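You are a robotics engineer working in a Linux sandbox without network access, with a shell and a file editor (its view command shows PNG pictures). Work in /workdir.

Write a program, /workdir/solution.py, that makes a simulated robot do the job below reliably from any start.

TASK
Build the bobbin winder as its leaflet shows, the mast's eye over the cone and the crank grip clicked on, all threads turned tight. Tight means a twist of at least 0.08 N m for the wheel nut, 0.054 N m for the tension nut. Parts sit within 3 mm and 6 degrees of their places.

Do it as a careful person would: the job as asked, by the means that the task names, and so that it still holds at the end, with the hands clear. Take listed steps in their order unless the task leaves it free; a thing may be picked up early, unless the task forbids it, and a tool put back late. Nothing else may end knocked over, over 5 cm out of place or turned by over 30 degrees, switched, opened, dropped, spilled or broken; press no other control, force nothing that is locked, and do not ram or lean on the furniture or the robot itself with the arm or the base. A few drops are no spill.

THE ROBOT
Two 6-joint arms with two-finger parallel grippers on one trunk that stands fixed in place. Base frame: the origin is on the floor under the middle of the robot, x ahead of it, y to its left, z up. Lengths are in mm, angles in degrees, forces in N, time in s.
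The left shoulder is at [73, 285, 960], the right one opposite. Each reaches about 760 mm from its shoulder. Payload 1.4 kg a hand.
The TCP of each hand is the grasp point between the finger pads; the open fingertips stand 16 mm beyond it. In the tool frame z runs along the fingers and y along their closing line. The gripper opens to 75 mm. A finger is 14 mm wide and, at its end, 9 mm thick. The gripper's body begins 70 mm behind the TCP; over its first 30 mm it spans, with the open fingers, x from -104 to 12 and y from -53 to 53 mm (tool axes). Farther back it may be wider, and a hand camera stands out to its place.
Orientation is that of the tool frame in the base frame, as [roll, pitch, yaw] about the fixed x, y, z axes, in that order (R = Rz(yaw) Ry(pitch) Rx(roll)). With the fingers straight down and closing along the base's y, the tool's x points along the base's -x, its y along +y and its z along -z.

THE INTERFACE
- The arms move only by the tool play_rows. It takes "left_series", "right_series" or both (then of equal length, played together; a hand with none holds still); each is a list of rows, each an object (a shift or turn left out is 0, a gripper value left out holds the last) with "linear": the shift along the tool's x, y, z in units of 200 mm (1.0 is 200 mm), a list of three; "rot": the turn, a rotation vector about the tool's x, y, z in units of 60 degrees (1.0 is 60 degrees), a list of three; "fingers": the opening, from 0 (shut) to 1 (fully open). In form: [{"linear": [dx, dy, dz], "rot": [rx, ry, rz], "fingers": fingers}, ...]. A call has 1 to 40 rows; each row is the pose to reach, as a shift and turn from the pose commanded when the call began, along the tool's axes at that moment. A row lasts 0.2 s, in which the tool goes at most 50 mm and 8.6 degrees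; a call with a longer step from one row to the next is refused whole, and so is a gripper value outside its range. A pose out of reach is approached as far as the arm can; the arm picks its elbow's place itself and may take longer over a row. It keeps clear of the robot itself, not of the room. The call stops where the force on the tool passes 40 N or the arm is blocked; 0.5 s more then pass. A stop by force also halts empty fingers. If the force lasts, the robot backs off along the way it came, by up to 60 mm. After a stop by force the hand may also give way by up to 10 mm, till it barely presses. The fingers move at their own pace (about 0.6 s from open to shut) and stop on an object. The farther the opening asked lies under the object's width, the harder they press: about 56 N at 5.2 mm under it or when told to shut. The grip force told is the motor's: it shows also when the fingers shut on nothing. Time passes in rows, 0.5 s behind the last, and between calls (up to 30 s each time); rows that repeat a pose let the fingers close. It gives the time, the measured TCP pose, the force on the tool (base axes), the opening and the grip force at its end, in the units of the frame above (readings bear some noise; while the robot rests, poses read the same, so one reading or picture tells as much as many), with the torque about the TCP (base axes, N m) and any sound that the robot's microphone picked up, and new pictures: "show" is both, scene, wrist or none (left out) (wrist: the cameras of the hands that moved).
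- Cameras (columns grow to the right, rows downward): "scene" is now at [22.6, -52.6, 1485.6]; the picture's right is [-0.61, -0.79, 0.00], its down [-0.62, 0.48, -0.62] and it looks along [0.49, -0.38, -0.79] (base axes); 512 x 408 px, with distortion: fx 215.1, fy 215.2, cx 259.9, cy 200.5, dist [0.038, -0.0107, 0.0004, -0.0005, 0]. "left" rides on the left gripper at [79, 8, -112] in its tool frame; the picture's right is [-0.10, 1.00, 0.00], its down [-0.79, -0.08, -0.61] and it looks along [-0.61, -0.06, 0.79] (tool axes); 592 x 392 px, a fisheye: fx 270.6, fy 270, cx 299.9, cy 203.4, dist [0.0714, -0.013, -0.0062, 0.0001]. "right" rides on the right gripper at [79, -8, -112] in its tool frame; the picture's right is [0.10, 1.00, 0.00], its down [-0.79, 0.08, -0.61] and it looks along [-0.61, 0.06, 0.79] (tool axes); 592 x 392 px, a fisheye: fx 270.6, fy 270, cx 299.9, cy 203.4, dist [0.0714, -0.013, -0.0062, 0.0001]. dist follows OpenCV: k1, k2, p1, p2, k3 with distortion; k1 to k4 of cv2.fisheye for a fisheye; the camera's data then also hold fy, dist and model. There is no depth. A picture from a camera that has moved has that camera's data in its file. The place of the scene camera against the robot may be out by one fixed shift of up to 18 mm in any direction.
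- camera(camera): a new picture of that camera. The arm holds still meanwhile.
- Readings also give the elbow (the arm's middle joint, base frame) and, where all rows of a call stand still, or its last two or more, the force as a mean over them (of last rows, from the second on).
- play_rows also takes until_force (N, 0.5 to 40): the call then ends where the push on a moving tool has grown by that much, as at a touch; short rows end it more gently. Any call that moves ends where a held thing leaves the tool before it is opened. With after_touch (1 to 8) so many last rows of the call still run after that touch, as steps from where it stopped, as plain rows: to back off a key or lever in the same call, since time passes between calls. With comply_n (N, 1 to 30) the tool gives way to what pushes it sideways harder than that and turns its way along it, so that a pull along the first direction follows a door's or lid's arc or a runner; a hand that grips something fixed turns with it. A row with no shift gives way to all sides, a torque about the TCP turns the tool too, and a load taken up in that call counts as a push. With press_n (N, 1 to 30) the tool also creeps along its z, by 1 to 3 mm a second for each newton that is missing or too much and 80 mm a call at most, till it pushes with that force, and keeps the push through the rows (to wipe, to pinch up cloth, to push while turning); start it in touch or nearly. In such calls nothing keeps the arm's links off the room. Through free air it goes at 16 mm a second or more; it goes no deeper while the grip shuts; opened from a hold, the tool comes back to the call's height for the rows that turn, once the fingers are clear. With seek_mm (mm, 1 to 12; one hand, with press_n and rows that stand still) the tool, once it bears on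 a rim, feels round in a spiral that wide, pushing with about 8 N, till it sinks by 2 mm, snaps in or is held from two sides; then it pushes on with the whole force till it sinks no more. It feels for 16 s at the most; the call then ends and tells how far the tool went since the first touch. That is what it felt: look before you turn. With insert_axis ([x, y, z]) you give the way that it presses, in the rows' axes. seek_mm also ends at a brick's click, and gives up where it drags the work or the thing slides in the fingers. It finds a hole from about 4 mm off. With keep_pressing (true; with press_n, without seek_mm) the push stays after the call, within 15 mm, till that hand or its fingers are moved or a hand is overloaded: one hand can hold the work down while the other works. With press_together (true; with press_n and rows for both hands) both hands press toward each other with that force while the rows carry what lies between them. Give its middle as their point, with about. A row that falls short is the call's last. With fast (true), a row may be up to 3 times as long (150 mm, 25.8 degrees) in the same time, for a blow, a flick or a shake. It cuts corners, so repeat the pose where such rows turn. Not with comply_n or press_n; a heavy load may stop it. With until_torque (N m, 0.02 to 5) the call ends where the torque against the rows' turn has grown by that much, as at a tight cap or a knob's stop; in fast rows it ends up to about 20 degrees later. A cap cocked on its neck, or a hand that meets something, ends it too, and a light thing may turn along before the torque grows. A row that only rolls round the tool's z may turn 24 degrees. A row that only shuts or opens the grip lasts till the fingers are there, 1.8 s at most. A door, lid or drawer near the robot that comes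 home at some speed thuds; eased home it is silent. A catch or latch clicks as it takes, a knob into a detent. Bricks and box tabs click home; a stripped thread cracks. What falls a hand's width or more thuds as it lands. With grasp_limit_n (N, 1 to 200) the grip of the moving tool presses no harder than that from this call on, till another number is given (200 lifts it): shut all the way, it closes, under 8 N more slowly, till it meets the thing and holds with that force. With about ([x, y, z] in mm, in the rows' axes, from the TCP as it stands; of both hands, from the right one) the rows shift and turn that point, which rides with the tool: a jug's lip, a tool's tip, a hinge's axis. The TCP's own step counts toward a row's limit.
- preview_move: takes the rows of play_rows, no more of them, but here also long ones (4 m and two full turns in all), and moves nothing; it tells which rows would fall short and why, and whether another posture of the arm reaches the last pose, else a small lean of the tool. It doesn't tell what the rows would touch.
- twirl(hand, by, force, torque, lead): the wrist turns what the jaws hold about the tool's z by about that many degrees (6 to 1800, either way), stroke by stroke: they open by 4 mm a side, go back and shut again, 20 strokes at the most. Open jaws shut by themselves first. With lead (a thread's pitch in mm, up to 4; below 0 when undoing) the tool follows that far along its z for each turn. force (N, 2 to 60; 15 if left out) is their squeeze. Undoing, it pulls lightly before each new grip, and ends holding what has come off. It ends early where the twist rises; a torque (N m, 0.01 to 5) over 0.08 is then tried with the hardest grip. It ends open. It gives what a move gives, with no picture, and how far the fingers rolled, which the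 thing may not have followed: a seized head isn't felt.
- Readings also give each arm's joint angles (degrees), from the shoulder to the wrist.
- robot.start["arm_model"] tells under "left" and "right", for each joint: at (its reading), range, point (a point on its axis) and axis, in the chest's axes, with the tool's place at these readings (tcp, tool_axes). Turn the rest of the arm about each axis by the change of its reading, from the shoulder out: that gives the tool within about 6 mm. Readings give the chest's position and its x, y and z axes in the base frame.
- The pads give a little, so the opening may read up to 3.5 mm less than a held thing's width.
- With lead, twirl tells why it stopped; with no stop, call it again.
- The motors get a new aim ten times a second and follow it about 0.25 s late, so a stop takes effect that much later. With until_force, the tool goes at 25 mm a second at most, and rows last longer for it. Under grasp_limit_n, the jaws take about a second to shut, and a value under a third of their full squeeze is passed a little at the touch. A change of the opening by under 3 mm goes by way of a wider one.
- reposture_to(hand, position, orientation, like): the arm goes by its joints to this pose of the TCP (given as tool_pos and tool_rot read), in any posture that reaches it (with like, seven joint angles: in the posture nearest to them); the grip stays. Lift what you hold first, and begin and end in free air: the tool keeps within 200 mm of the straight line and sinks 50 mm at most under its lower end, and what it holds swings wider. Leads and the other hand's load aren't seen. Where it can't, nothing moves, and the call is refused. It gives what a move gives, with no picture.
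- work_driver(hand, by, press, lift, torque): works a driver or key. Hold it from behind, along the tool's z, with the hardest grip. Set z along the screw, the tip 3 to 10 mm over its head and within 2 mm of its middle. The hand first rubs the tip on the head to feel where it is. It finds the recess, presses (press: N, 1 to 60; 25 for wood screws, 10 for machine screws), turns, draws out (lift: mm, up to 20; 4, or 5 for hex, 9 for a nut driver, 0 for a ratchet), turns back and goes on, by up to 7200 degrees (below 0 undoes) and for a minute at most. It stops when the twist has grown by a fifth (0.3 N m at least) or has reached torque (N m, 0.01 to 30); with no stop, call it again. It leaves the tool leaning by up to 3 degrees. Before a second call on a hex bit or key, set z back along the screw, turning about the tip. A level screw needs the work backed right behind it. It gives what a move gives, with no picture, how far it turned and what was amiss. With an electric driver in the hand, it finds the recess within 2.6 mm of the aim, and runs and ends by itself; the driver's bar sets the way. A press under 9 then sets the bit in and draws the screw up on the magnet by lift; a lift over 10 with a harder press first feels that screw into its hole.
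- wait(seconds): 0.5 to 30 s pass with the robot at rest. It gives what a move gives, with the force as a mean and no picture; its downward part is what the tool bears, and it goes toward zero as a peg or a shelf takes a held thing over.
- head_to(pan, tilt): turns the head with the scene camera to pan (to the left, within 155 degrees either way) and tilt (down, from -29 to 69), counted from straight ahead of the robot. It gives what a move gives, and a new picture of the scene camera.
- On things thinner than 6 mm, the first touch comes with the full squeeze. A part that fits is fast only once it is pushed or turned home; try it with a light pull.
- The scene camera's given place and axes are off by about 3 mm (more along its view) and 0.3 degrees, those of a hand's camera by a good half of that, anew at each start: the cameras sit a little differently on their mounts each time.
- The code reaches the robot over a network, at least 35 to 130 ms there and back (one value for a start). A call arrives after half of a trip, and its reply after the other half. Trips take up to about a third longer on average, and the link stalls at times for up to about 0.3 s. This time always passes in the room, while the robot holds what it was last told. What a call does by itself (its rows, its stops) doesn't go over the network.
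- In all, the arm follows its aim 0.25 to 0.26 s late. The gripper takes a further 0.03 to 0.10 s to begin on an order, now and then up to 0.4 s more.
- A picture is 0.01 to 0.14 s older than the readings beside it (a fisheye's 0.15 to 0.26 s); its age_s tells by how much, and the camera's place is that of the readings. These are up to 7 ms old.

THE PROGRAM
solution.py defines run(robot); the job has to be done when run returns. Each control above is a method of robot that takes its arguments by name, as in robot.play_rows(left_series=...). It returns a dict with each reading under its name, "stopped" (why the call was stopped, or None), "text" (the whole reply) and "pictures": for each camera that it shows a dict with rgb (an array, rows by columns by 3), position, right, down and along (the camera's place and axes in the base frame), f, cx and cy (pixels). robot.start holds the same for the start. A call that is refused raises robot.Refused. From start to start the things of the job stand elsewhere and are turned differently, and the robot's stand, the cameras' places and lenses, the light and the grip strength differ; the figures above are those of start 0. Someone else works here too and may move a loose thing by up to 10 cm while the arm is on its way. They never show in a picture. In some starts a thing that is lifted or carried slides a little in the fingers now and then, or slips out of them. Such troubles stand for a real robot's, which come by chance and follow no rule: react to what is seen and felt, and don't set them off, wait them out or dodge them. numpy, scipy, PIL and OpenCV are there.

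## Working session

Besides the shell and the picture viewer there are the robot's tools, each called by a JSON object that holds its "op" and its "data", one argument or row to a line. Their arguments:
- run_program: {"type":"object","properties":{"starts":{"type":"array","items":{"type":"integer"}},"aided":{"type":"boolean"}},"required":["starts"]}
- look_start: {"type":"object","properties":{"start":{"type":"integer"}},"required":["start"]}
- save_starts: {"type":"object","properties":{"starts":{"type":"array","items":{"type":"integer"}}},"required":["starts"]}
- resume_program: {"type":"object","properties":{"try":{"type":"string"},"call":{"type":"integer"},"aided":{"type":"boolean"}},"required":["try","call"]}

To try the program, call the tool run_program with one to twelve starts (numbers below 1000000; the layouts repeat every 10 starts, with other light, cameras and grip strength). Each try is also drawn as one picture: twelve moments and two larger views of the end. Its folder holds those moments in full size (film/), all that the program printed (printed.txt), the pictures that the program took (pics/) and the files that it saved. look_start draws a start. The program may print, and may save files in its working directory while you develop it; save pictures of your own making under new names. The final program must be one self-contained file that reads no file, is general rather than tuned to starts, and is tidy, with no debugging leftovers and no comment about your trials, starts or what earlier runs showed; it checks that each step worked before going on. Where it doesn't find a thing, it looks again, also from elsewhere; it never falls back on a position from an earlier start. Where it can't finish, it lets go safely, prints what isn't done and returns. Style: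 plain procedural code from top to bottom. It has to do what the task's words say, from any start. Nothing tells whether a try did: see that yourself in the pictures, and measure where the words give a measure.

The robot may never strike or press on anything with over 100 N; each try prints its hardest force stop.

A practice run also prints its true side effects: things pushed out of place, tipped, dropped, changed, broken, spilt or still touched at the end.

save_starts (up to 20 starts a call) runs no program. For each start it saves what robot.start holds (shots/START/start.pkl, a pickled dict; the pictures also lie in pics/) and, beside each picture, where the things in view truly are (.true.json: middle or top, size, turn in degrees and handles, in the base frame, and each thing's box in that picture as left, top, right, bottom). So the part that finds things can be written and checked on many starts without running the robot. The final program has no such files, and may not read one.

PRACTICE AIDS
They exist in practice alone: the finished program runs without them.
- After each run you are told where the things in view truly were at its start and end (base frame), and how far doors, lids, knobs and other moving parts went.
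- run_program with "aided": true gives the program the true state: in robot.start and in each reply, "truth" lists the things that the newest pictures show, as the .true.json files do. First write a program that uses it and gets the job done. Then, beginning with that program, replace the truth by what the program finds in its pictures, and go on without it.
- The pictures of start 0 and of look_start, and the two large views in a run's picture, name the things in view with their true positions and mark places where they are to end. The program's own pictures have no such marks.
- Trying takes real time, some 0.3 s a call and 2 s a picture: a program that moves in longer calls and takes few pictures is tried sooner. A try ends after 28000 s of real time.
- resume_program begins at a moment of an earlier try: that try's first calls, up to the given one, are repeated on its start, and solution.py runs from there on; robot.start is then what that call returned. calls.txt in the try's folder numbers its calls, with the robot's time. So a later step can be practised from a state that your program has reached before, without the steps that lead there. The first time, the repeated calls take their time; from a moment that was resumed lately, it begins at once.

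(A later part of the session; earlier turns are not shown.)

View /workdir/out/a.png

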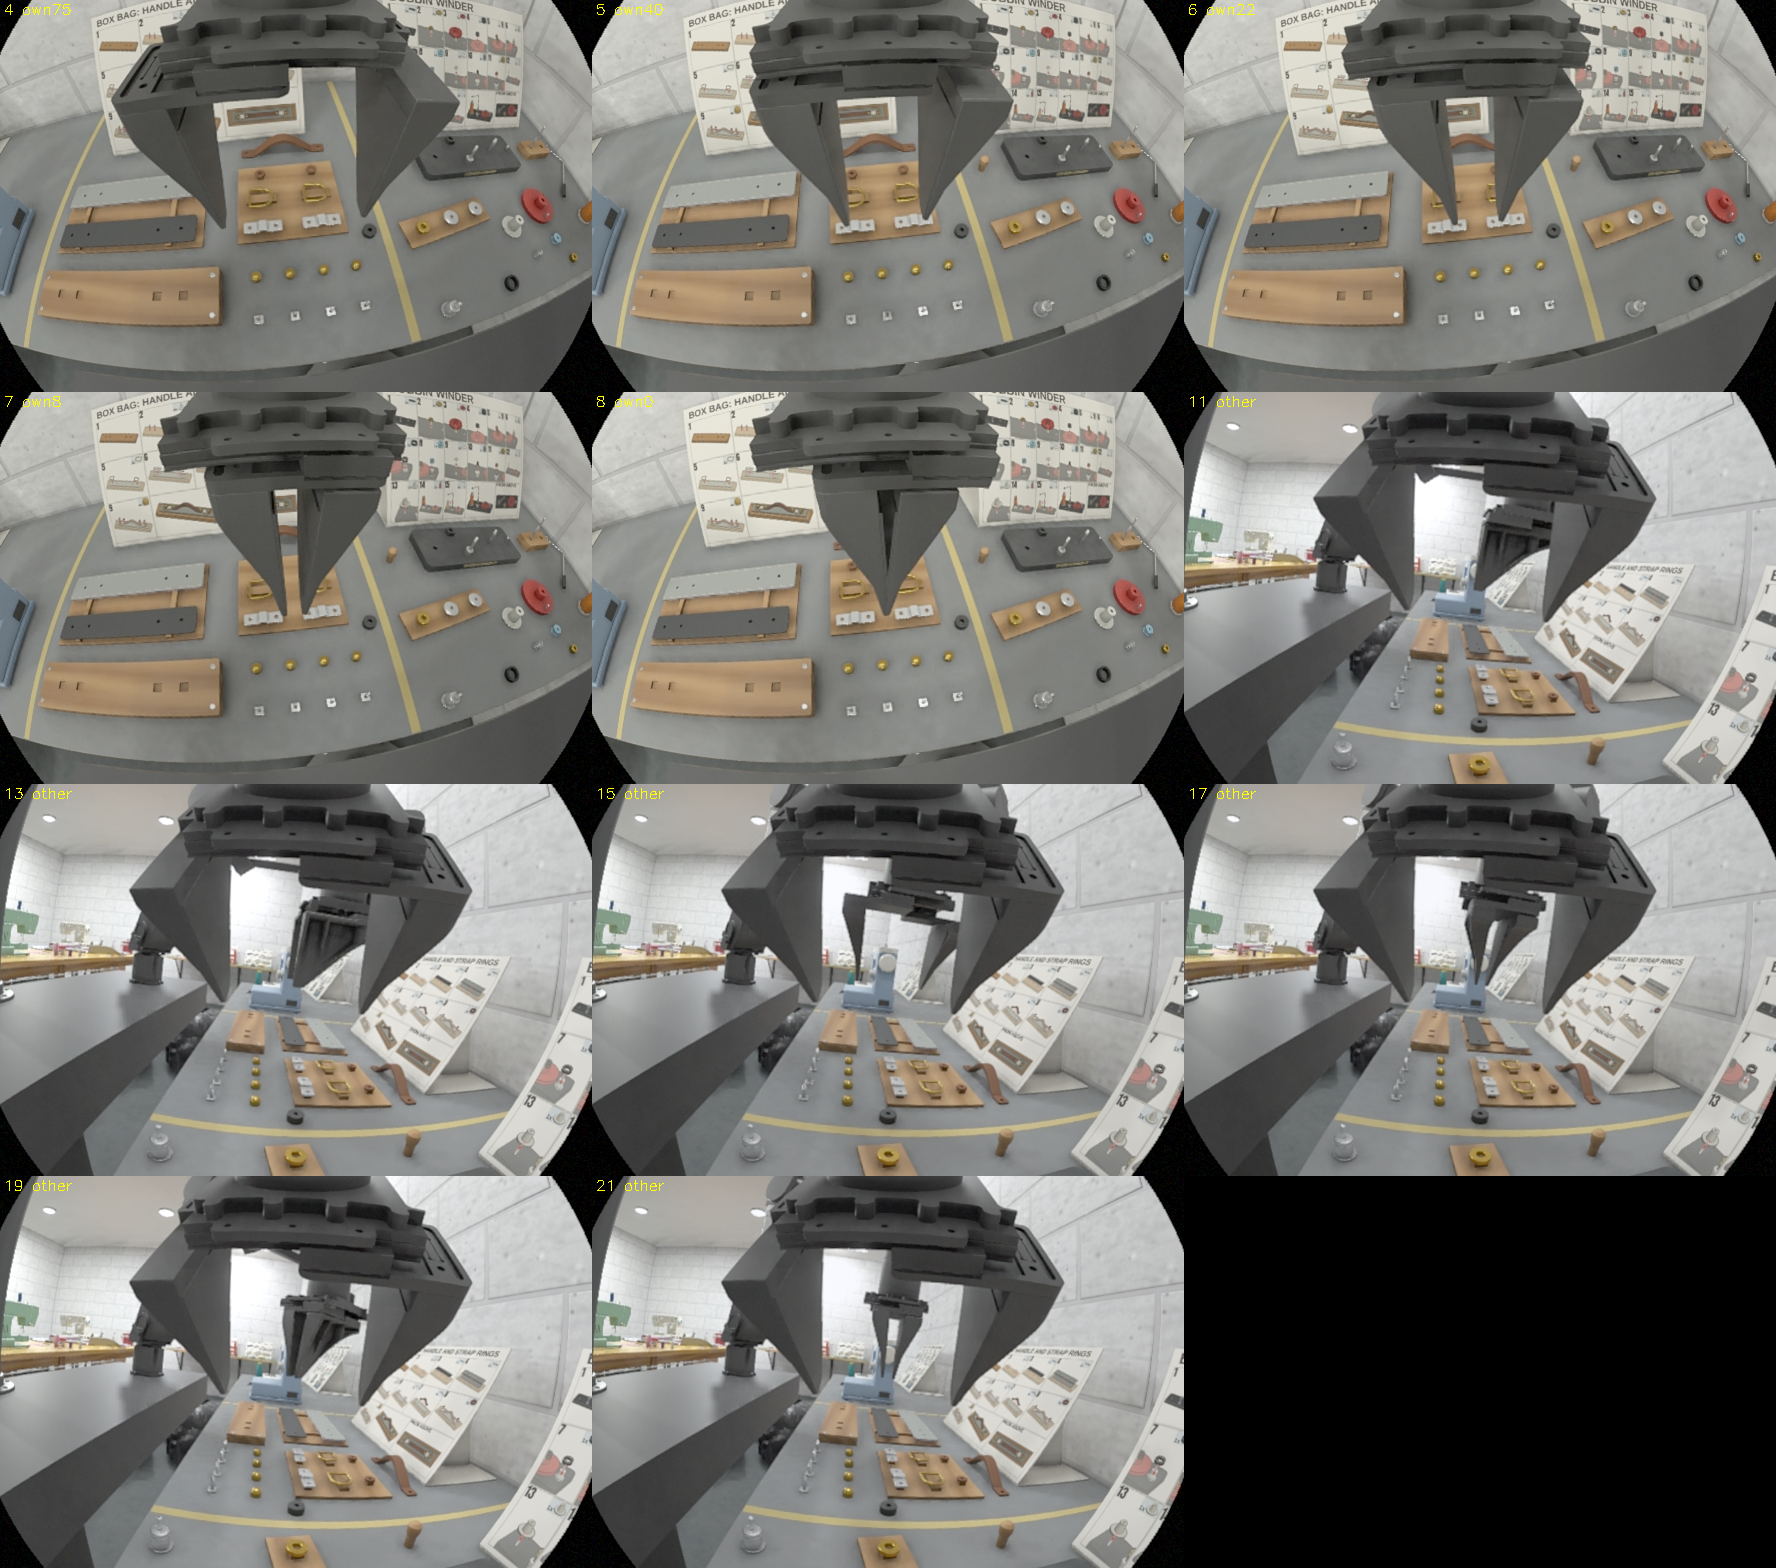

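```bash
cd /workdir; ls; ls dev; wc -l dev/*.py; cat dev/lib0.py
```

```text
dev
out
pics
runs
shots
solution.py
start0
__pycache__
base0.py
cal1.py
cal2.py
cal3.py
cal4.py
dimfit.py
kin.py
layouts.py
leaf.py
lib0.py
maps.py
masts.py
mont.py
show5.py
show5b.py
showtag.py
vis.py
   19 dev/base0.py
   33 dev/cal1.py
   21 dev/cal2.py
   29 dev/cal3.py
   28 dev/cal4.py
   63 dev/dimfit.py
   25 dev/kin.py
   15 dev/layouts.py
   13 dev/leaf.py
   56 dev/lib0.py
   15 dev/maps.py
   22 dev/masts.py
   18 dev/mont.py
   15 dev/show5.py
   11 dev/show5b.py
    8 dev/showtag.py
   94 dev/vis.py
  485 total
import numpy as np, pickle, time
from scipy.spatial.transform import Rotation as Rot
np.set_printoptions(precision=2,suppress=True,linewidth=200)
def rotv(v): return Rot.from_rotvec(v).as_matrix()
def logr(R): return Rot.from_matrix(R).as_rotvec()
def rpy(a): return Rot.from_euler('xyz',a,degrees=True).as_matrix()
def eul(R): return Rot.from_matrix(R).as_euler('xyz',degrees=True)
def Rx(a): return rotv([np.radians(a),0,0])
def Ry(a): return rotv([0,np.radians(a),0])
def Rz(a): return rotv([0,0,np.radians(a)])
DOWN=np.diag([-1.,1,-1])
def ori(yaw,tilt): return Rz(yaw)@Ry(-tilt)@DOWN
Q0=np.array([0,0,90,90,90,0.])
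LO=np.array([-148,-88,2,-88,2,-118.]);HI=np.array([173,118,175,88,178,118.])
def geom(h):
    s=1 if h=='left' else -1
    P=np.array([[60,300*s,919],[80,300*s,960],[80,300*s,1224],[325,300*s,1284],[364.5,300*s,1210],[325,300*s,1174.7]],float)
    A=np.array([[0,0,-s],[0,1,0],[0,1,0],[0,1,0],[s,0,0],[0,0,s]],float)
    return P,A,np.array([281,300*s,1043.7])
def fk(h,q,jac=False):
    P,A,tcp=geom(h); R=np.eye(3);t=np.zeros(3);PP=[];AA=[]
    for i in range(6):
        PP.append(R@P[i]+t);AA.append(R@A[i])
        Ri=rotv(A[i]*np.radians(q[i]-Q0[i])); t=R@(P[i]-Ri@P[i])+t;R=R@Ri
    p=R@tcp+t;R=R@DOWN
    if jac:
        AA=np.array(AA);PP=np.array(PP)
        return p,R,np.vstack([np.cross(AA,p-PP).T,AA.T])
    return p,R
def ik(h,p,R,q):
    q=np.array(q,float)
    for i in range(60):
        pp,RR,J=fk(h,q,True); e=np.r_[p-pp,200*logr(R@RR.T)]; J[3:]*=200
        if np.linalg.norm(e)<1e-3: break
        dq=np.degrees(np.linalg.solve(J.T@J+np.eye(6)*25,J.T@e)); q=np.clip(q+dq*min(1,15/abs(dq).max()),LO,HI)
    return q,np.linalg.norm(e)
def q6(r,h): return np.delete(np.array(r[h+'_joint angles']),2)
class Arm:
    def __init__(s,robot,log=None):
        s.robot=robot; st=robot.start; s.last=st; s.log=[]
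        s.cmd={h:(np.array(st[h+'_tool_pos']),rpy(st[h+'_tool_rot'])) for h in('left','right')}
    def rec(s,h,r,tag=''):
        s.last=r; s.log.append(dict(h=h,cmd=s.cmd[h],r=r,tag=tag)); return r
    def sync(s,h,p,R):
        r=s.robot.reposture_to(hand=h,position=list(map(float,p)),orientation=list(eul(R))); s.cmd[h]=(np.array(p,float),R); return s.rec(h,r,'sync')
    def move(s,h,p,R,show='none',step=30,hold=0,fingers=None,tag='',n=None,**k):
        p0,R0=s.cmd[h]; d=R0.T@(np.array(p)-p0); w=np.degrees(logr(R0.T@R))
        n=n or int(max(np.linalg.norm(d)/step,np.linalg.norm(w)/7))+1
        rows=[{'linear':list(d*i/n/200),'rot':list(w*i/n/60)} for i in list(range(1,n+1))+[n]*hold]
        if fingers is not None:
            for x in rows: x['fingers']=fingers/75
        r=s.robot.play_rows(**{h+'_series':rows},show=show,**k)
        s.cmd[h]=(np.array(p,float),R)
        if r['stopped']: print('STOPPED',r['stopped'])
        return s.rec(h,r,tag)
    def save(s): pickle.dump(s.log,open('log.pkl','wb'))
```

```bash
cd /workdir; cat dev/vis.py; cat dev/dimfit.py; cat dev/cal1.py
```

```text
import numpy as np, cv2
from scipy.spatial.transform import Rotation as Rot
def rotv(v): return Rot.from_rotvec(v).as_matrix()
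def unit(v): return v/np.maximum(np.linalg.norm(v,axis=-1,keepdims=True),1e-9)
def pose(R=np.eye(3),t=(0,0,0)):
    T=np.eye(4);T[:3,:3]=R;T[:3,3]=t;return T
def apply(T,X): return X@T[:3,:3].T+T[:3,3]
inv=np.linalg.inv
def campose(pic):
    U,_,V=np.linalg.svd(np.column_stack([pic['right'],pic['down'],pic['along']]))
    return pose(U@V,pic['position'])
def project(pic,X):
    k=pic['dist']; r=np.hypot(X[...,0],X[...,1])+1e-9
    if pic['model']=='fisheye':
        a=np.minimum(np.arctan2(r,X[...,2]),1.5); a2=a*a
        s=a*(1+a2*(k[0]+a2*(k[1]+a2*(k[2]+a2*k[3]))))/r
        x,y=X[...,0]*s,X[...,1]*s
    else:
        z=np.maximum(X[...,2],r/1.8); x,y=X[...,0]/z,X[...,1]/z; q=x*x+y*y; s=1+q*(k[0]+q*(k[1]+q*k[4]))
        x,y=x*s+2*k[2]*x*y+k[3]*(q+2*x*x),y*s+k[2]*(q+2*y*y)+2*k[3]*x*y
    return np.stack([x*pic['f']+pic['cx'],y*pic['fy']+pic['cy']],-1)
def rays(pic,uv):
    K=np.array([[pic['f'],0,pic['cx']],[0,pic['fy'],pic['cy']],[0,0,1]]); uv=np.asarray(uv,float).reshape(-1,1,2)
    xy=(cv2.fisheye.undistortPoints if pic['model']=='fisheye' else cv2.undistortPoints)(uv,K,np.array(pic['dist'],float))[:,0]
    return unit(np.column_stack([xy,np.ones(len(xy))]))
def solid(profile,bore=0,at=(0,0,0),half=(0,0),R=np.eye(3)):
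    p=np.array(profile,float)
    return dict(r=p[:,0],z=p[:,1],bore=bore,T=pose(R,at),half=np.array(half,float))
def ring(s,gap):
    a,b=s['half']; n=max(4,int(np.pi/2*s['r'].max()/gap)) if s['r'].max()>1 else 1; C=[];N=[]
    for k,(c0,c1) in enumerate([((a,b),(-a,b)),((-a,b),(-a,-b)),((-a,-b),(a,-b)),((a,-b),(a,b))]):
        ang=(k+(np.arange(n)+.5)/n)*np.pi/2; m=int(np.ceil(np.hypot(c1[0]-c0[0],c1[1]-c0[1])/gap)); f=((np.arange(m)+.5)/max(m,1))[:,None]
        C+=[np.tile(c0,(n,1)),np.array(c0)*(1-f)+np.array(c1)*f]; ang=np.r_[ang,np.full(m,(k+1)*np.pi/2)]
        N.append(np.column_stack([np.cos(ang),np.sin(ang)]))
    return np.vstack(C),np.vstack(N)
def solid_edges(s,eye,gap):
    """points, tangents, outward directions and kind (1 outline, 0 crease)"""
    eye=apply(inv(s['T']),eye); C,N=ring(s,gap); b=s['bore']
    r=np.r_[b,s['r'],b,b]; z=np.r_[s['z'][0],s['z'],s['z'][-1],s['z'][0]]
    dr,dz=np.diff(r),np.diff(z); L=np.hypot(dr,dz)+1e-9; nr,nz=dz/L,-dr/L
    side=np.sum((eye[:2]-C)*N,1)
    face=nr[:,None]*(side-r[:-1,None])+nz[:,None]*(eye[2]-z[:-1,None])
    out=[]; N3=np.column_stack([N,0*side]); up=np.array([0,0,1.]); tang=np.cross(up,N3)
    for i in range(1,len(r)-(1 if b else 2)):
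        f0,f1=face[i-1]>0,face[i]>0; convex=dr[i-1]*dz[i]-dz[i-1]*dr[i]>0
        sharp=nr[i-1]*nr[i]+nz[i-1]*nz[i]<0.75
        use=((f0!=f1)&convex)|(f0&f1&sharp)
        P=np.column_stack([C+r[i]*N,0*side+z[i]]); o=unit((nr[i-1]+nr[i])*N3+(nz[i-1]+nz[i])*up)
        out.append(np.column_stack([P,tang,o,np.where(f0!=f1,1,0 if convex else -1)])[use])
    for i in range(1,len(r)-3):
        if dz[i]<1.5: continue
        g=np.roll(face[i],-1)
        for k in np.flatnonzero((face[i]>0)!=(g>0)):
            w=face[i,k]/(face[i,k]-g[k]); k1=(k+1)%len(C); n=unit(N3[k]*(1-w)+N3[k1]*w)
            if np.abs(C[k]-C[k1]).max()>0: c=C[k] if abs(N[k]).min()>1e-6 else C[k1]
            else: c=C[k]
            m=int(L[i]/gap)+1; f=(np.arange(m)+.5)/m
            P=np.r_[c,0]+(r[i]+f*dr[i])[:,None]*n+(z[i]+f*dz[i])[:,None]*up
            out.append(np.column_stack([P,np.tile(np.r_[unit(dr[i]*n+dz[i]*up),nr[i]*n+nz[i]*up,1],(m,1))]))
    E=np.vstack(out); R=s['T'][:3,:3]
    return np.column_stack([apply(s['T'],E[:,:3]),E[:,3:6]@R.T,E[:,6:9]@R.T,E[:,9]])
def blocked(s,P,eye,grow=0.):
    Ti=inv(s['T']); P=apply(Ti,P); D=apply(Ti,eye)-P; D=np.where(abs(D)<1e-6,1e-6,D)
    w=s['half']+s['r'].max()+grow; lo=np.r_[-w,s['z'][0]-grow]; hi=np.r_[w,s['z'][-1]+grow]
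    a,b=(lo-P)/D,(hi-P)/D; t0=np.maximum(np.minimum(a,b).max(1),0); t1=np.minimum(np.maximum(a,b).min(1),1)
    hit=t1>t0; i=np.flatnonzero(hit)
    if len(i):
        t=t0[i,None]+(t1-t0)[i,None]*(np.arange(24)+.5)/24; X=P[i,None]+t[...,None]*D[i,None]
        rho=np.linalg.norm(np.maximum(abs(X[...,:2])-s['half'],0),axis=-1)
        hit[i]=((rho<np.interp(X[...,2],s['z'],s['r'])+grow)&(rho>=s['bore']-grow)).any(1)
    return hit
def edges(shape,eye,gap=1.5):
    E=np.vstack([solid_edges(s,eye,gap*(3 if s['half'].max()>20 else 1)) for s in shape])
    P=E[:,:3]+0.3*E[:,6:9]+0.3*unit(eye-E[:,:3]); ok=np.ones(len(E),bool)
    for s in shape: ok&=~blocked(s,P,eye)
    return E[ok]
def sample(img,uv):
    return cv2.remap(img,uv[...,0].astype(np.float32),uv[...,1].astype(np.float32),cv2.INTER_CUBIC,borderMode=cv2.BORDER_REPLICATE)
def to_image(pic,T,E):
    X=apply(T,E[:,:3]); uv=project(pic,X); t=unit(project(pic,X+0.1*E[:,3:6]@T[:3,:3].T)-uv)
    n=t[:,::-1]*[1,-1]; o=project(pic,X+0.1*E[:,6:9]@T[:3,:3].T)-uv
    return uv,n*np.where(np.sum(n*o,1)<0,-1,1)[:,None]
def find_edges(img,uv,n,reach):
    s=np.arange(-reach-1,reach+1.01,.5); I=sample(img,uv[:,None]+s[:,None]*n[:,None])
    g=np.linalg.norm(I[:,2:]-I[:,:-2],axis=2); s=s[1:-1]; mean=I[:,1:-1].mean(2)
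    c=(g/(mean+25))[:,1:-1]; peak=(g[:,1:-1]>=g[:,:-2])&(g[:,1:-1]>g[:,2:])
    k=np.argmax(peak*np.minimum(c,.15)**.5*np.exp(-.5*(s[1:-1]/(.6*reach))**2),1); i=np.arange(len(uv))
    a,b,d=g[i,k],g[i,k+1],g[i,k+2]
    return s[k+1]+.25*np.clip((a-d)/np.minimum(a-2*b+d,-1e-6),-1,1),c[i,k]*peak[i,k]
def draw(pic,T,shape,sc=3,im=None,col=(0,255,0)):
    if im is None: im=cv2.resize(pic['rgb'][...,::-1],None,fx=sc,fy=sc,interpolation=cv2.INTER_CUBIC); im=(255*(im/255.)**.7).astype(np.uint8)
    E=edges(shape,inv(T)[:3,3]); uv=project(pic,apply(T,E[:,:3]))
    for p,k in zip(uv,E[:,9]): cv2.circle(im,tuple(np.round(((p+.5)*sc-.5)*16).astype(int)),14,col if k==1 else (0,200,255) if k==0 else (255,100,0),-1,cv2.LINE_AA,4)
    return im
import sys; sys.path.insert(0,'dev')
from lib0 import *; from vis import *
from scipy.spatial import cKDTree
def dimfit(make,par,free,views,its=(6,4,3,2,2,2),mask=None,rotprior=None,gap=1.5):
    """views: list of [pic,T(cam<-obj)]"""
    par=dict(par)
    for reach in its:
        shape=make(par); sh2=[make({**par,k:par[k]+.1}) for k in free]; nf=len(free); N=nf+6*len(views)
        H=np.eye(N)*1e-3; H[:nf,:nf]+=np.eye(nf)*.5; g=np.zeros(N); allr=[]
        for vi,(pic,T) in enumerate(views):
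            img=pic['rgb'].astype(np.float32); eye=inv(T)[:3,3]
            E=edges(shape,eye,gap); E=E[E[:,9]>=0]; uv,n=to_image(pic,T,E)
            ok=(uv[:,0]>4)&(uv[:,0]<587)&(uv[:,1]>4)&(uv[:,1]<387)&(np.hypot(uv[:,0]-300,uv[:,1]-200)<290)
            if mask: ok&=mask(uv)
            E,uv,n=E[ok],uv[ok],n[ok]
            if not len(E): continue
            d,c=find_edges(img,uv,n,reach); w=np.clip(c/.06,0,1)**2/(1+(d/(.3*reach))**2)**2*np.where(E[:,9]==1,1,.5)
            J=np.zeros((len(E),N))
            for j,s2 in enumerate(sh2):
                E2=edges(s2,eye,gap); dd,i=cKDTree(np.c_[E2[:,:3],E2[:,6:9]]).query(np.c_[E[:,:3],E[:,6:9]])
                dP=E2[i,:3]-E[:,:3]; dP-=E[:,3:6]*np.sum(dP*E[:,3:6],1)[:,None]
                J[:,j]=np.where(np.linalg.norm(dP,axis=1)<.25,np.sum((project(pic,apply(T,E[:,:3]+dP))-uv)*n,1)/.1,0)
            for j in range(6):
                e=np.zeros(6);e[j]=.01; T2=T@pose(rotv(e[:3]/100),e[3:])
                J[:,nf+6*vi+j]=np.sum((project(pic,apply(T2,E[:,:3]))-uv)*n,1)/.01
            if rotprior: H[nf+6*vi:nf+6*vi+3,nf+6*vi:nf+6*vi+3]+=np.eye(3)*rotprior
            H+=J.T@(J*w[:,None]); g+=J.T@(w*d); allr.append(np.sqrt(np.sum(w*d*d)/w.sum()))
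        x=np.linalg.solve(H,g)
        for j,k in enumerate(free): par[k]+=x[j]
        for vi,v in enumerate(views): e=x[nf+6*vi:nf+6*vi+6]; v[1]=v[1]@pose(rotv(e[:3]/100),e[3:])
    print('rms',np.array(allr)); print({k:round(float(v),2) for k,v in par.items()})
    return par
def coarse(pic,T,shape,reach=25):
    img=pic['rgb'].astype(np.float32); E=edges(shape,inv(T)[:3,3],2); E=E[E[:,9]==1]; uv,n=to_image(pic,T,E)
    ok=(uv[:,0]>4)&(uv[:,0]<587)&(uv[:,1]>4)&(uv[:,1]<387); uv,n=uv[ok],n[ok]
    Lg=cv2.GaussianBlur(np.log(img+20),(0,0),1); gx=cv2.Sobel(Lg,-1,1,0)/8; gy=cv2.Sobel(Lg,-1,0,1)/8
    S=np.mgrid[-reach:reach+1,-reach:reach+1].reshape(2,-1).T; P=uv[None]+S[:,None]
    sc=np.minimum(np.linalg.norm(sample(gx,P)*n[:,:1]+sample(gy,P)*n[:,1:],axis=2),.12).mean(1); s=S[sc.argmax()]
    m=uv.mean(0); a,b=rays(pic,[m,m+s]); return pose(rotv(np.cross(a,b)))@T
def nofing(uv): return ~((uv[:,1]>285)|((uv[:,1]>158)&(abs(uv[:,0]-299)>58)&(abs(uv[:,0]-299)<80+(uv[:,1]-158)*.95)))
if __name__=='__main__':
    def make(p):
        return [solid([(p['cr'],p['z0']),(p['cr'],p['h'])],half=(130-p['cr'],50-p['cr'])),
          solid([(p['hr']+3,p['h']-.02),(p['hr']+3,p['h']+.02)],bore=p['hr'],at=(p['hx'],p['hy'],0)),
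          solid([(p['tc'],p['h']),(p['tc'],p['tch']),(p['tr'],p['tch']+.01),(p['tr'],p['th'])],at=(p['tx'],p['ty'],0)),
          solid([(p['ar'],p['h']),(p['ar'],p['ah']),(p['ar2'],p['ah']+.01),(p['ar2'],p['ah2'])],at=(p['ax'],p['ay'],0)),
          solid([(p['pr'],p['h']),(p['pr'],p['ph'])],at=(p['px'],p['py'],0)),
          solid([(.1,p['h']),(.1,p['sh'])],half=(p['sa'],p['sa']),at=(p['sx'],p['sy'],0))]
    par=dict(cr=12,z0=0,h=18,hr=4.5,hx=-98,hy=-2,tc=8,tch=30,tr=3,th=64,tx=-25,ty=-23,ar=4,ah=46,ar2=3,ah2=54,ax=52,ay=0,pr=3,ph=30,px=108,py=0,sh=27,sa=8,sx=-40,sy=35)
    views=[];keys=[]
    D=pose(rotv(np.radians([1.84,-.66,-1.35])),[2.2,2,-1]);B=pose(Rz(-82),[572,-241,740])@pose(t=[0,-1.3,-10.4])
    for run in ['005_start10','005_start0']:
        L=pickle.load(open(f'runs/{run}/log.pkl','rb'))
        for k in [82,85,88,91,94,97,100]:
            pic=L[k]['r']['pictures']['right']; T=inv(campose(pic)@D)@B
            views.append([pic,coarse(pic,T,make(par))]); keys.append((run,k))
    dimfit(make,par,[],views,(12,10,8,6,4),nofing)
    par=dimfit(make,par,list(par),views,(5,4,3,3,2,2),nofing)
    ims=[draw(v[0],v[1],make(par))[:600][::-1,::-1] for v in views]
    cv2.imwrite('out/a.png',np.vstack([ims[i] for i in [0,1,8]]))
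    for k,(pic,T) in zip(keys,views):
        Tc=pose(Rz(-82),[572,-241,740])@inv(T); C=campose(pic)
        print(k,Tc[:3,3]-C[:3,3],np.degrees(logr(Tc[:3,:3]@C[:3,:3].T)))
import sys; sys.path.insert(0,'dev')
from dimfit import *
BASE=[solid([(12,0),(12,18)],half=(118,38)),solid([(4.25,17.98),(4.25,18.02)],bore=4.2,at=(-96,-4,0)),
 solid([(8,18),(8,29.5),(3,29.5),(3,61.5),(2,62.8)],at=(-25.7,-24,0)),solid([(3.8,18),(3.8,52),(2.5,54.5)],at=(51.6,-.3,0)),
 solid([(2.8,18),(2.8,32)],at=(107.8,0,0)),solid([(.1,18),(.1,27.3)],half=(8.4,8.4),at=(-40,34,0))]
def fit6(pic,T,shape,its):
    img=pic['rgb'].astype(np.float32)
    for reach in its:
        E=edges(shape,inv(T)[:3,3]); E=E[E[:,9]>=0]; uv,n=to_image(pic,T,E)
        ok=(uv[:,0]>4)&(uv[:,0]<587)&(uv[:,1]>4)&(uv[:,1]<387)&(np.hypot(uv[:,0]-300,uv[:,1]-200)<290)&nofing(uv)
        E,uv,n=E[ok],uv[ok],n[ok]
        if len(E)<50: return T,0,9,None
        d,c=find_edges(img,uv,n,reach); w=np.clip(c/.06,0,1)**2/(1+(d/(.3*reach))**2)**2*np.where(E[:,9]==1,1,.5)
        J=np.zeros((len(E),6))
        for j in range(6):
            e=np.zeros(6);e[j]=.01; J[:,j]=np.sum((project(pic,apply(T@pose(rotv(e[:3]/100),e[3:]),E[:,:3]))-uv)*n,1)/.01
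        H=J.T@(J*w[:,None])+np.eye(6)*reach**2*.02; e=np.linalg.solve(H,J.T@(w*d)); T=T@pose(rotv(e[:3]/100),e[3:])
    return T,w.mean(),np.sqrt(np.sum(w*d*d)/w.sum()),H
if __name__=='__main__':
    out={}
    for s in range(20,30):
        L=pickle.load(open(f'runs/006_start{s}/log.pkl','rb'))
        b=[t for l in L for t in l['r'].get('truth',[]) if t['name']=='winder base'][0]; B=pose(Rz(b['yaw']),b['centre'][:2]+[740])
        for i,l in enumerate(L):
            if l['tag'] in('cal','scan'):
                pic=l['r']['pictures'][l['h']]; T=inv(campose(pic))@B
                uv=project(pic,T[:3,3])
                if not(nofing(uv[None])[0] and abs(uv[0]-300)<200 and uv[1]>10): continue
                T=coarse(pic,T,BASE); T,w,rms,H=fit6(pic,T,BASE,(8,6,5,4,3,2,2))
                out.setdefault((s,l['h']),[]).append(dict(i=i,T=T,w=w,rms=rms,H=H,q=q6(l['r'],l['h']),C=campose(pic),B=B,tool=pose(rpy(l['r'][l['h']+'_tool_rot']),l['r'][l['h']+'_tool_pos']),qprev=q6(L[i-1]['r'],l['h'])))
        for h in('left','right'):
            if (s,h) in out: print(s,h,np.array([o['w'] for o in out[s,h]]))
    pickle.dump(out,open('out/cal1.pkl','wb'))
```

View /workdir/start0/pics/000_scene.png

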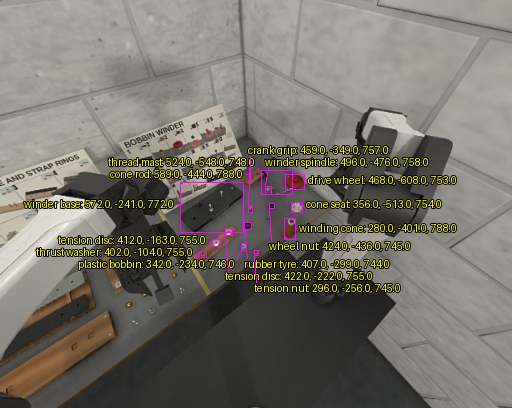

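```bash
cd /workdir; cat dev/cal3.py dev/cal4.py dev/maps.py dev/showtag.py dev/mont.py dev/leaf.py; ls out pics runs shots/0; cat shots/0/pics/*scene*.true.json | head -c 3000
```

```text
import sys,os; sys.path.insert(0,'dev')
from cal1 import *
from scipy.optimize import least_squares
D=pickle.load(open('out/cal1.pkl','rb'))
def X6(e): return pose(rotv(np.asarray(e[:3])/100),e[3:6])
def l6(T): return np.r_[logr(T[:3,:3])*100,T[:3,3]]
out={}
for key,V in D.items():
    s,h=key; L=pickle.load(open(f'runs/006_start{s}/log.pkl','rb'))
    if len(V)<9: continue
    for v in V:
        v['q'],_=ik(h,v['tool'][:3,3],v['tool'][:3,:3],v['q']); v['M']=inv(v['tool'])@v['C']
    def pred(x,v):
        p,R=fk(h,v['q']+x[:6]); return inv(pose(R,p)@v['M']@X6(x[6:12]))@v['B']@pose(Rz(x[12]),[x[13],x[14],0])
    x=np.zeros(15)
    for rnd in range(2):
        thr=np.sort([v['w'] for v in V])[len(V)//2 if rnd==0 else 1]
        def res(x):
            r=[]
            for v in V:
                if v['w']<thr: continue
                e=l6(inv(v['T'])@pred(x,v)); S=inv(v['H'])*2+np.diag([.3,.3,.3,.7,.7,.7])**2; r.append(np.linalg.cholesky(inv(S)).T@e)
            return np.r_[np.concatenate(r),x[:6]/3,x[6:9]/.3,x[9:12]/1.5,x[12:15]/.4]
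        x=least_squares(res,x,loss='cauchy' if rnd else 'soft_l1',f_scale=2).x
        for v in V:
            pic=L[v['i']]['r']['pictures'][h]; T,w,rms,H=fit6(pic,coarse(pic,pred(x,v),BASE,5),BASE,(4,3,2,2))
            if w>v['w'] or rnd: v.update(T=T,w=w,rms=rms,H=H)
    print(key,x[:6],np.array([v['w'] for v in V])); out[key]=V
pickle.dump(out,open('out/cal3.pkl','wb'))
import sys; sys.path.insert(0,'dev')
from lib0 import *; from vis import *
D=pickle.load(open(sys.argv[1],'rb'))
def X6(e): return pose(rotv(np.asarray(e[:3])/100),e[3:6])
def l6(T): return np.r_[logr(T[:3,:3])*100,T[:3,3]]
def grav(h,q):
    p,R,J=fk(h,q,True); c=R@[-44,0,-130]; Jc=J[:3]+np.cross(J[3:].T,c).T; return -Jc[2]/100
def run(useg,useb,per=False):
    keys=list(D); nper=15+(6 if per else 0); N=nper*len(keys)+12+6; x=np.zeros(N)
    pr=np.r_[np.tile(np.r_[[1/3]*6,[1/.3]*3,[1/1.5]*3,[1/.4]*3,[3]*(6*per)],len(keys)),[1 if useg else 1e4]*6,[1 if useb else 1e4]*6,[1]*6]
    def err(y,v,h):
        q=v['q']+y[:6]+v['g']*y[nper:nper+6]+v['sg']*(y[nper+6:nper+12]+(y[15:21] if per else 0)); p,R=fk(h,q)
        C=pose(R,p)@v['M']@X6(y[6:12]+y[-6:]); B=v['B']@pose(Rz(y[12]),[y[13],y[14],0]); return l6(inv(v['T'])@inv(C)@B)
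    for it in range(4):
        H=np.diag(pr**2); g=-pr**2*x; rr=[]
        for k,key in enumerate(keys):
            idx=np.r_[np.arange(nper*k,nper*k+nper),np.arange(N-18,N)]; y=x[idx]
            for v in D[key]:
                if v['w']<.4: continue
                v['g']=grav(key[1],v['q']); v['sg']=np.clip((v['q']-v['qprev'])/1,-1,1)
                e=err(y,v,key[1])
                if 'J' not in v or v['J'].shape[1]!=len(y): v['J']=np.array([(err(y+d*.01,v,key[1])-e)/.01 for d in np.eye(len(y))]).T
                W=inv(inv(v['H'])*2+np.diag([.2,.2,.2,.4,.4,.4])**2); W=W/(1+(e@W@e)/20 if it else 1); J=v['J']
                H[np.ix_(idx,idx)]+=J.T@W@J; g[idx]-=J.T@W@e; rr.append(e*[.573,.573,.573,1,1,1])
        x+=np.linalg.solve(H,g)
    print('g',useg,'b',useb,'mad',np.median(abs(np.array(rr)),0)*1.48,'compl',x[-18:-12],'backl',x[-12:-6],'cam',x[-6:],len(rr))
    return x[:-18].reshape(len(keys),-1)
run(0,0);run(1,0);X=run(1,1); print(X[:,:6].std(0),X[:,:6].mean(0),X[:,6:12].std(0)); print(run(1,1,True)[:,15:])
import sys; sys.path.insert(0,'dev')
from lib0 import *; from vis import *
ims=[]
for s in range(20,30):
    L=pickle.load(open(f'runs/006_start{s}/log.pkl','rb'))
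    pic=[l for l in L if l['tag']=='scene'][0]['r']['pictures']['scene']
    sc=.56; X,Y=np.meshgrid(1000-np.arange(0,1000,1/sc),500-np.arange(0,1250,1/sc),indexing='ij')
    uv=project(pic,apply(inv(campose(pic)),np.stack([X,Y,X*0+745],-1))); im=sample(pic['rgb'],uv)[...,::-1].copy()
    for y in(300,-300):
        for r in (490,620): cv2.circle(im,(int((500-y)*sc),int(940*sc)),int(r*sc),(0,255,0) if r<500 else (0,0,255),1)
    cv2.putText(im,str(s),(3,20),0,.7,(0,255,255),2); ims.append(im[40:-50,20:-40])
    for l in L:
        if l['r']['stopped']: print(s,l['h'],l['tag'],l['cmd'][0],eul(l['cmd'][1]),l['r'][l['h']+'_tool_pos'])
ims+=[ims[0]*0]*2
cv2.imwrite('out/a.png',np.vstack([np.hstack(ims[i:i+3]) for i in (0,3,6,9)]))
import pickle,cv2,numpy as np,sys
L=pickle.load(open(sys.argv[1]+'/log.pkl','rb')); ims=[]
for i,l in enumerate(L):
    if l['tag'].startswith(tuple(sys.argv[2:])):
        im=l['r']['pictures'][l['h']]['rgb'][::-1,::-1,::-1]; im=(255*(im/255.)**.6).astype(np.uint8)
        cv2.putText(im,f"{i} {l['tag']}",(3,14),0,0.5,(0,255,255),1); ims.append(im)
while len(ims)%3: ims.append(ims[0]*0)
cv2.imwrite('out/a.png',np.vstack([np.hstack(ims[i:i+3]) for i in range(0,len(ims),3)]))
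import sys,cv2,numpy as np
# usage: mont.py out cols scale [rot] [crop=x0,y0,x1,y1] files...
a=sys.argv[1:]; out,cols,sc=a[0],int(a[1]),float(a[2]); a=a[3:]
rot='rot' in a; crop=[x for x in a if x.startswith('crop=')]; g=[x for x in a if x.startswith('g=')]
fs=[x for x in a if x.endswith('.png')]
ims=[]
for f in fs:
    im=cv2.imread(f)
    if crop: x0,y0,x1,y1=map(int,crop[0][5:].split(',')); im=im[y0:y1,x0:x1]
    if rot: im=im[::-1,::-1]
    if g: im=(255*(im/255.)**float(g[0][2:])).astype(np.uint8)
    im=cv2.resize(im,None,fx=sc,fy=sc,interpolation=cv2.INTER_CUBIC)
    cv2.putText(im,f.split('/')[-1][:-4],(3,14),0,0.5,(0,255,255),1)
    ims.append(im)
H=max(i.shape[0] for i in ims);W=max(i.shape[1] for i in ims)
ims=[np.pad(i,((0,H-i.shape[0]),(0,W-i.shape[1]),(0,0))) for i in ims]
while len(ims)%cols: ims.append(ims[0]*0)
cv2.imwrite(out,np.vstack([np.hstack(ims[i:i+cols]) for i in range(0,len(ims),cols)]))
import numpy as np,pickle,cv2
from scipy.optimize import least_squares
d=pickle.load(open('shots/0/start.pkl','rb')); c=d['pictures']['scene']
K=np.array([[c['f'],0,c['cx']],[0,c['fy'],c['cy']],[0,0,1]])
def ray(u,v):
    x,y=cv2.undistortPoints(np.array([[[u,v]]],float),K,c['dist'])[0,0]
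    return x*c['right']+y*c['down']+c['along']
def onz(u,v,z): r=ray(u,v); return c['position']+r*(z-c['position'][2])/r[2]
BL=onz(264/1.6,342/1.6,740);BR=onz(390/1.6,272/1.6,740);print(BL,BR,np.linalg.norm(BL-BR))
e=(BR-BL)/np.linalg.norm(BR-BL)
for B,uv in [(BL,(190,226)),(BR,(357,167))]:
    r=ray(uv[0]/1.6,uv[1]/1.6); t=(B-c['position'])@e/(r@e); print(c['position']+t*r)
for uv in [(530,330),(395,220),(335,470),(300,415),(178,545)]: print(uv,onz(uv[0]/1.6,uv[1]/1.6,740))
out:
a.png
b.png
cal1.pkl
cal3.pkl
lay0.png
lay1.png
lay2.png
side.png
top.png

pics:

runs:
002_start1
003_start0
004_start0
005_start0
005_start10
006_start20
006_start21
006_start22
006_start23
006_start24
006_start25
006_start26
006_start27
006_start28
006_start29
007_start3

shots/0:
pics
start.pkl
{"time_s": 0.0, "things": [{"name": "winder base", "centre": [572.0, -241.0, 772.0], "size": [260.0, 100.0, 64.0], "yaw": -82.0, "tilt": 0, "foot_top_z": [740.0, 804.0], "box": [180, 182, 243, 232]}, {"name": "thrust washer", "centre": [402.0, -104.0, 755.0], "size": [22.0, 22.0, 5.0], "yaw": -80.0, "tilt": 0, "foot_top_z": [753.0, 758.0], "box": [199, 251, 206, 257]}, {"name": "drive wheel", "centre": [468.0, -608.0, 753.0], "size": [84.0, 84.0, 26.0], "yaw": 116.0, "tilt": 0, "foot_top_z": [740.0, 766.0], "box": [285, 174, 304, 189]}, {"name": "winder spindle", "centre": [496.0, -476.0, 758.0], "size": [25.0, 25.0, 37.0], "yaw": 66.0, "tilt": 0, "foot_top_z": [740.0, 777.0], "box": [265, 186, 271, 194]}, {"name": "rubber tyre", "centre": [407.0, -299.0, 744.0], "size": [27.0, 27.0, 9.0], "yaw": -126.0, "tilt": 0, "foot_top_z": [740.0, 749.0], "box": [244, 222, 251, 229]}, {"name": "plastic bobbin", "centre": [342.0, -234.0, 746.0], "size": [20.0, 20.0, 12.0], "yaw": -16.0, "tilt": 0, "foot_top_z": [740.0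, 752.0], "box": [241, 243, 246, 250]}, {"name": "tension disc", "centre": [412.0, -163.0, 755.0], "size": [26.0, 26.0, 5.0], "yaw": -80.0, "tilt": 0, "foot_top_z": [753.0, 758.0], "box": [212, 239, 220, 246]}, {"name": "tension disc", "centre": [422.0, -222.0, 755.0], "size": [26.0, 26.0, 5.0], "yaw": -80.0, "tilt": 0, "foot_top_z": [753.0, 758.0], "box": [225, 228, 232, 235]}, {"name": "tension spring", "centre": [383.0, -387.0, 748.0], "size": [12.0, 11.0, 16.0], "yaw": 47.0, "tilt": 0, "foot_top_z": [740.0, 756.0]}, {"name": "cone rod", "centre": [589.0, -444.0, 788.0], "size": [9.0, 9.0, 85.0], "yaw": -81.0, "tilt": 0, "foot_top_z": [746.0, 831.0], "box": [249, 168, 250, 181]}, {"name": "cone seat", "centre": [356.0, -513.0, 754.0], "size": [46.0, 46.0, 28.0], "yaw": 75.0, "tilt": 0, "foot_top_z": [740.0, 768.0], "box": [291, 202, 302, 212]}, {"name": "winding cone", "centre": [280.0, -401.0, 788.0], "size": [40.0, 38.0, 95.0], "yaw": 39.0, "tilt": 0, "foot_top_z": [740.0, 835.0], "box": [284, 218, 295, 239]}, {"name": "thread mast", "centre": [524.0, -548.0, 748.0], "size": [66.0, 49.0, 158.0], "yaw": 77.0, "tilt": 92, "foot_top_z": [706.0, 789.0], "box": [261, 170, 292, 194]}, {"name": "wheel nut", "centre": [424.0, -436.0, 745.0], "size": [22.0, 22.0, 11.0], "yaw": 25.0, "tilt": 0, "foot_top_z": [740.0, 751.0], "box": [269, 203, 274, 208]}, {"name": "crank grip", "centre": [459.0, -349.0, 757.0], "size": [17.0, 17.0, 34.0], "yaw": 119.0, "tilt": 0, "foot_top_z": [740.0, 774.0], "box": [248, 205, 252, 212]}, {"name": "tension nut", "centre": [296.0, -256.0, 745.0], "size": [18.0, 18.0, 10.0], "yaw": -93.0, "tilt": 0, "foot_top_z": [740.0, 750.0], "box": [254, 250, 258, 255]}]}
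```

```bash
cd /workdir; python dev/maps.py; cp out/a.png out/maps.png
```

```text
21 right sync [ 182.13 -445.55  990.  ] [180.   0. 130.] [303.2, -358.2, 984.5]
21 right sync [ 182.13 -445.55  990.  ] [180.   0. 130.] [394.3, -284.9, 966.2]
24 right sync [ 182.13 -445.55  990.  ] [180.   0. 130.] [276.0, -379.2, 986.6]
24 right sync [ 182.13 -445.55  990.  ] [180.   0. 130.] [242.4, -412.7, 980.6]
25 right sync [ 182.13 -445.55  990.  ] [180.   0. 130.] [275.0, -391.6, 989.5]
26 right sync [ 182.13 -445.55  990.  ] [180.   0. 130.] [298.6, -355.9, 985.3]
29 right sync [ 182.13 -445.55  990.  ] [180.   0. 130.] [372.3, -394.9, 994.4]
```

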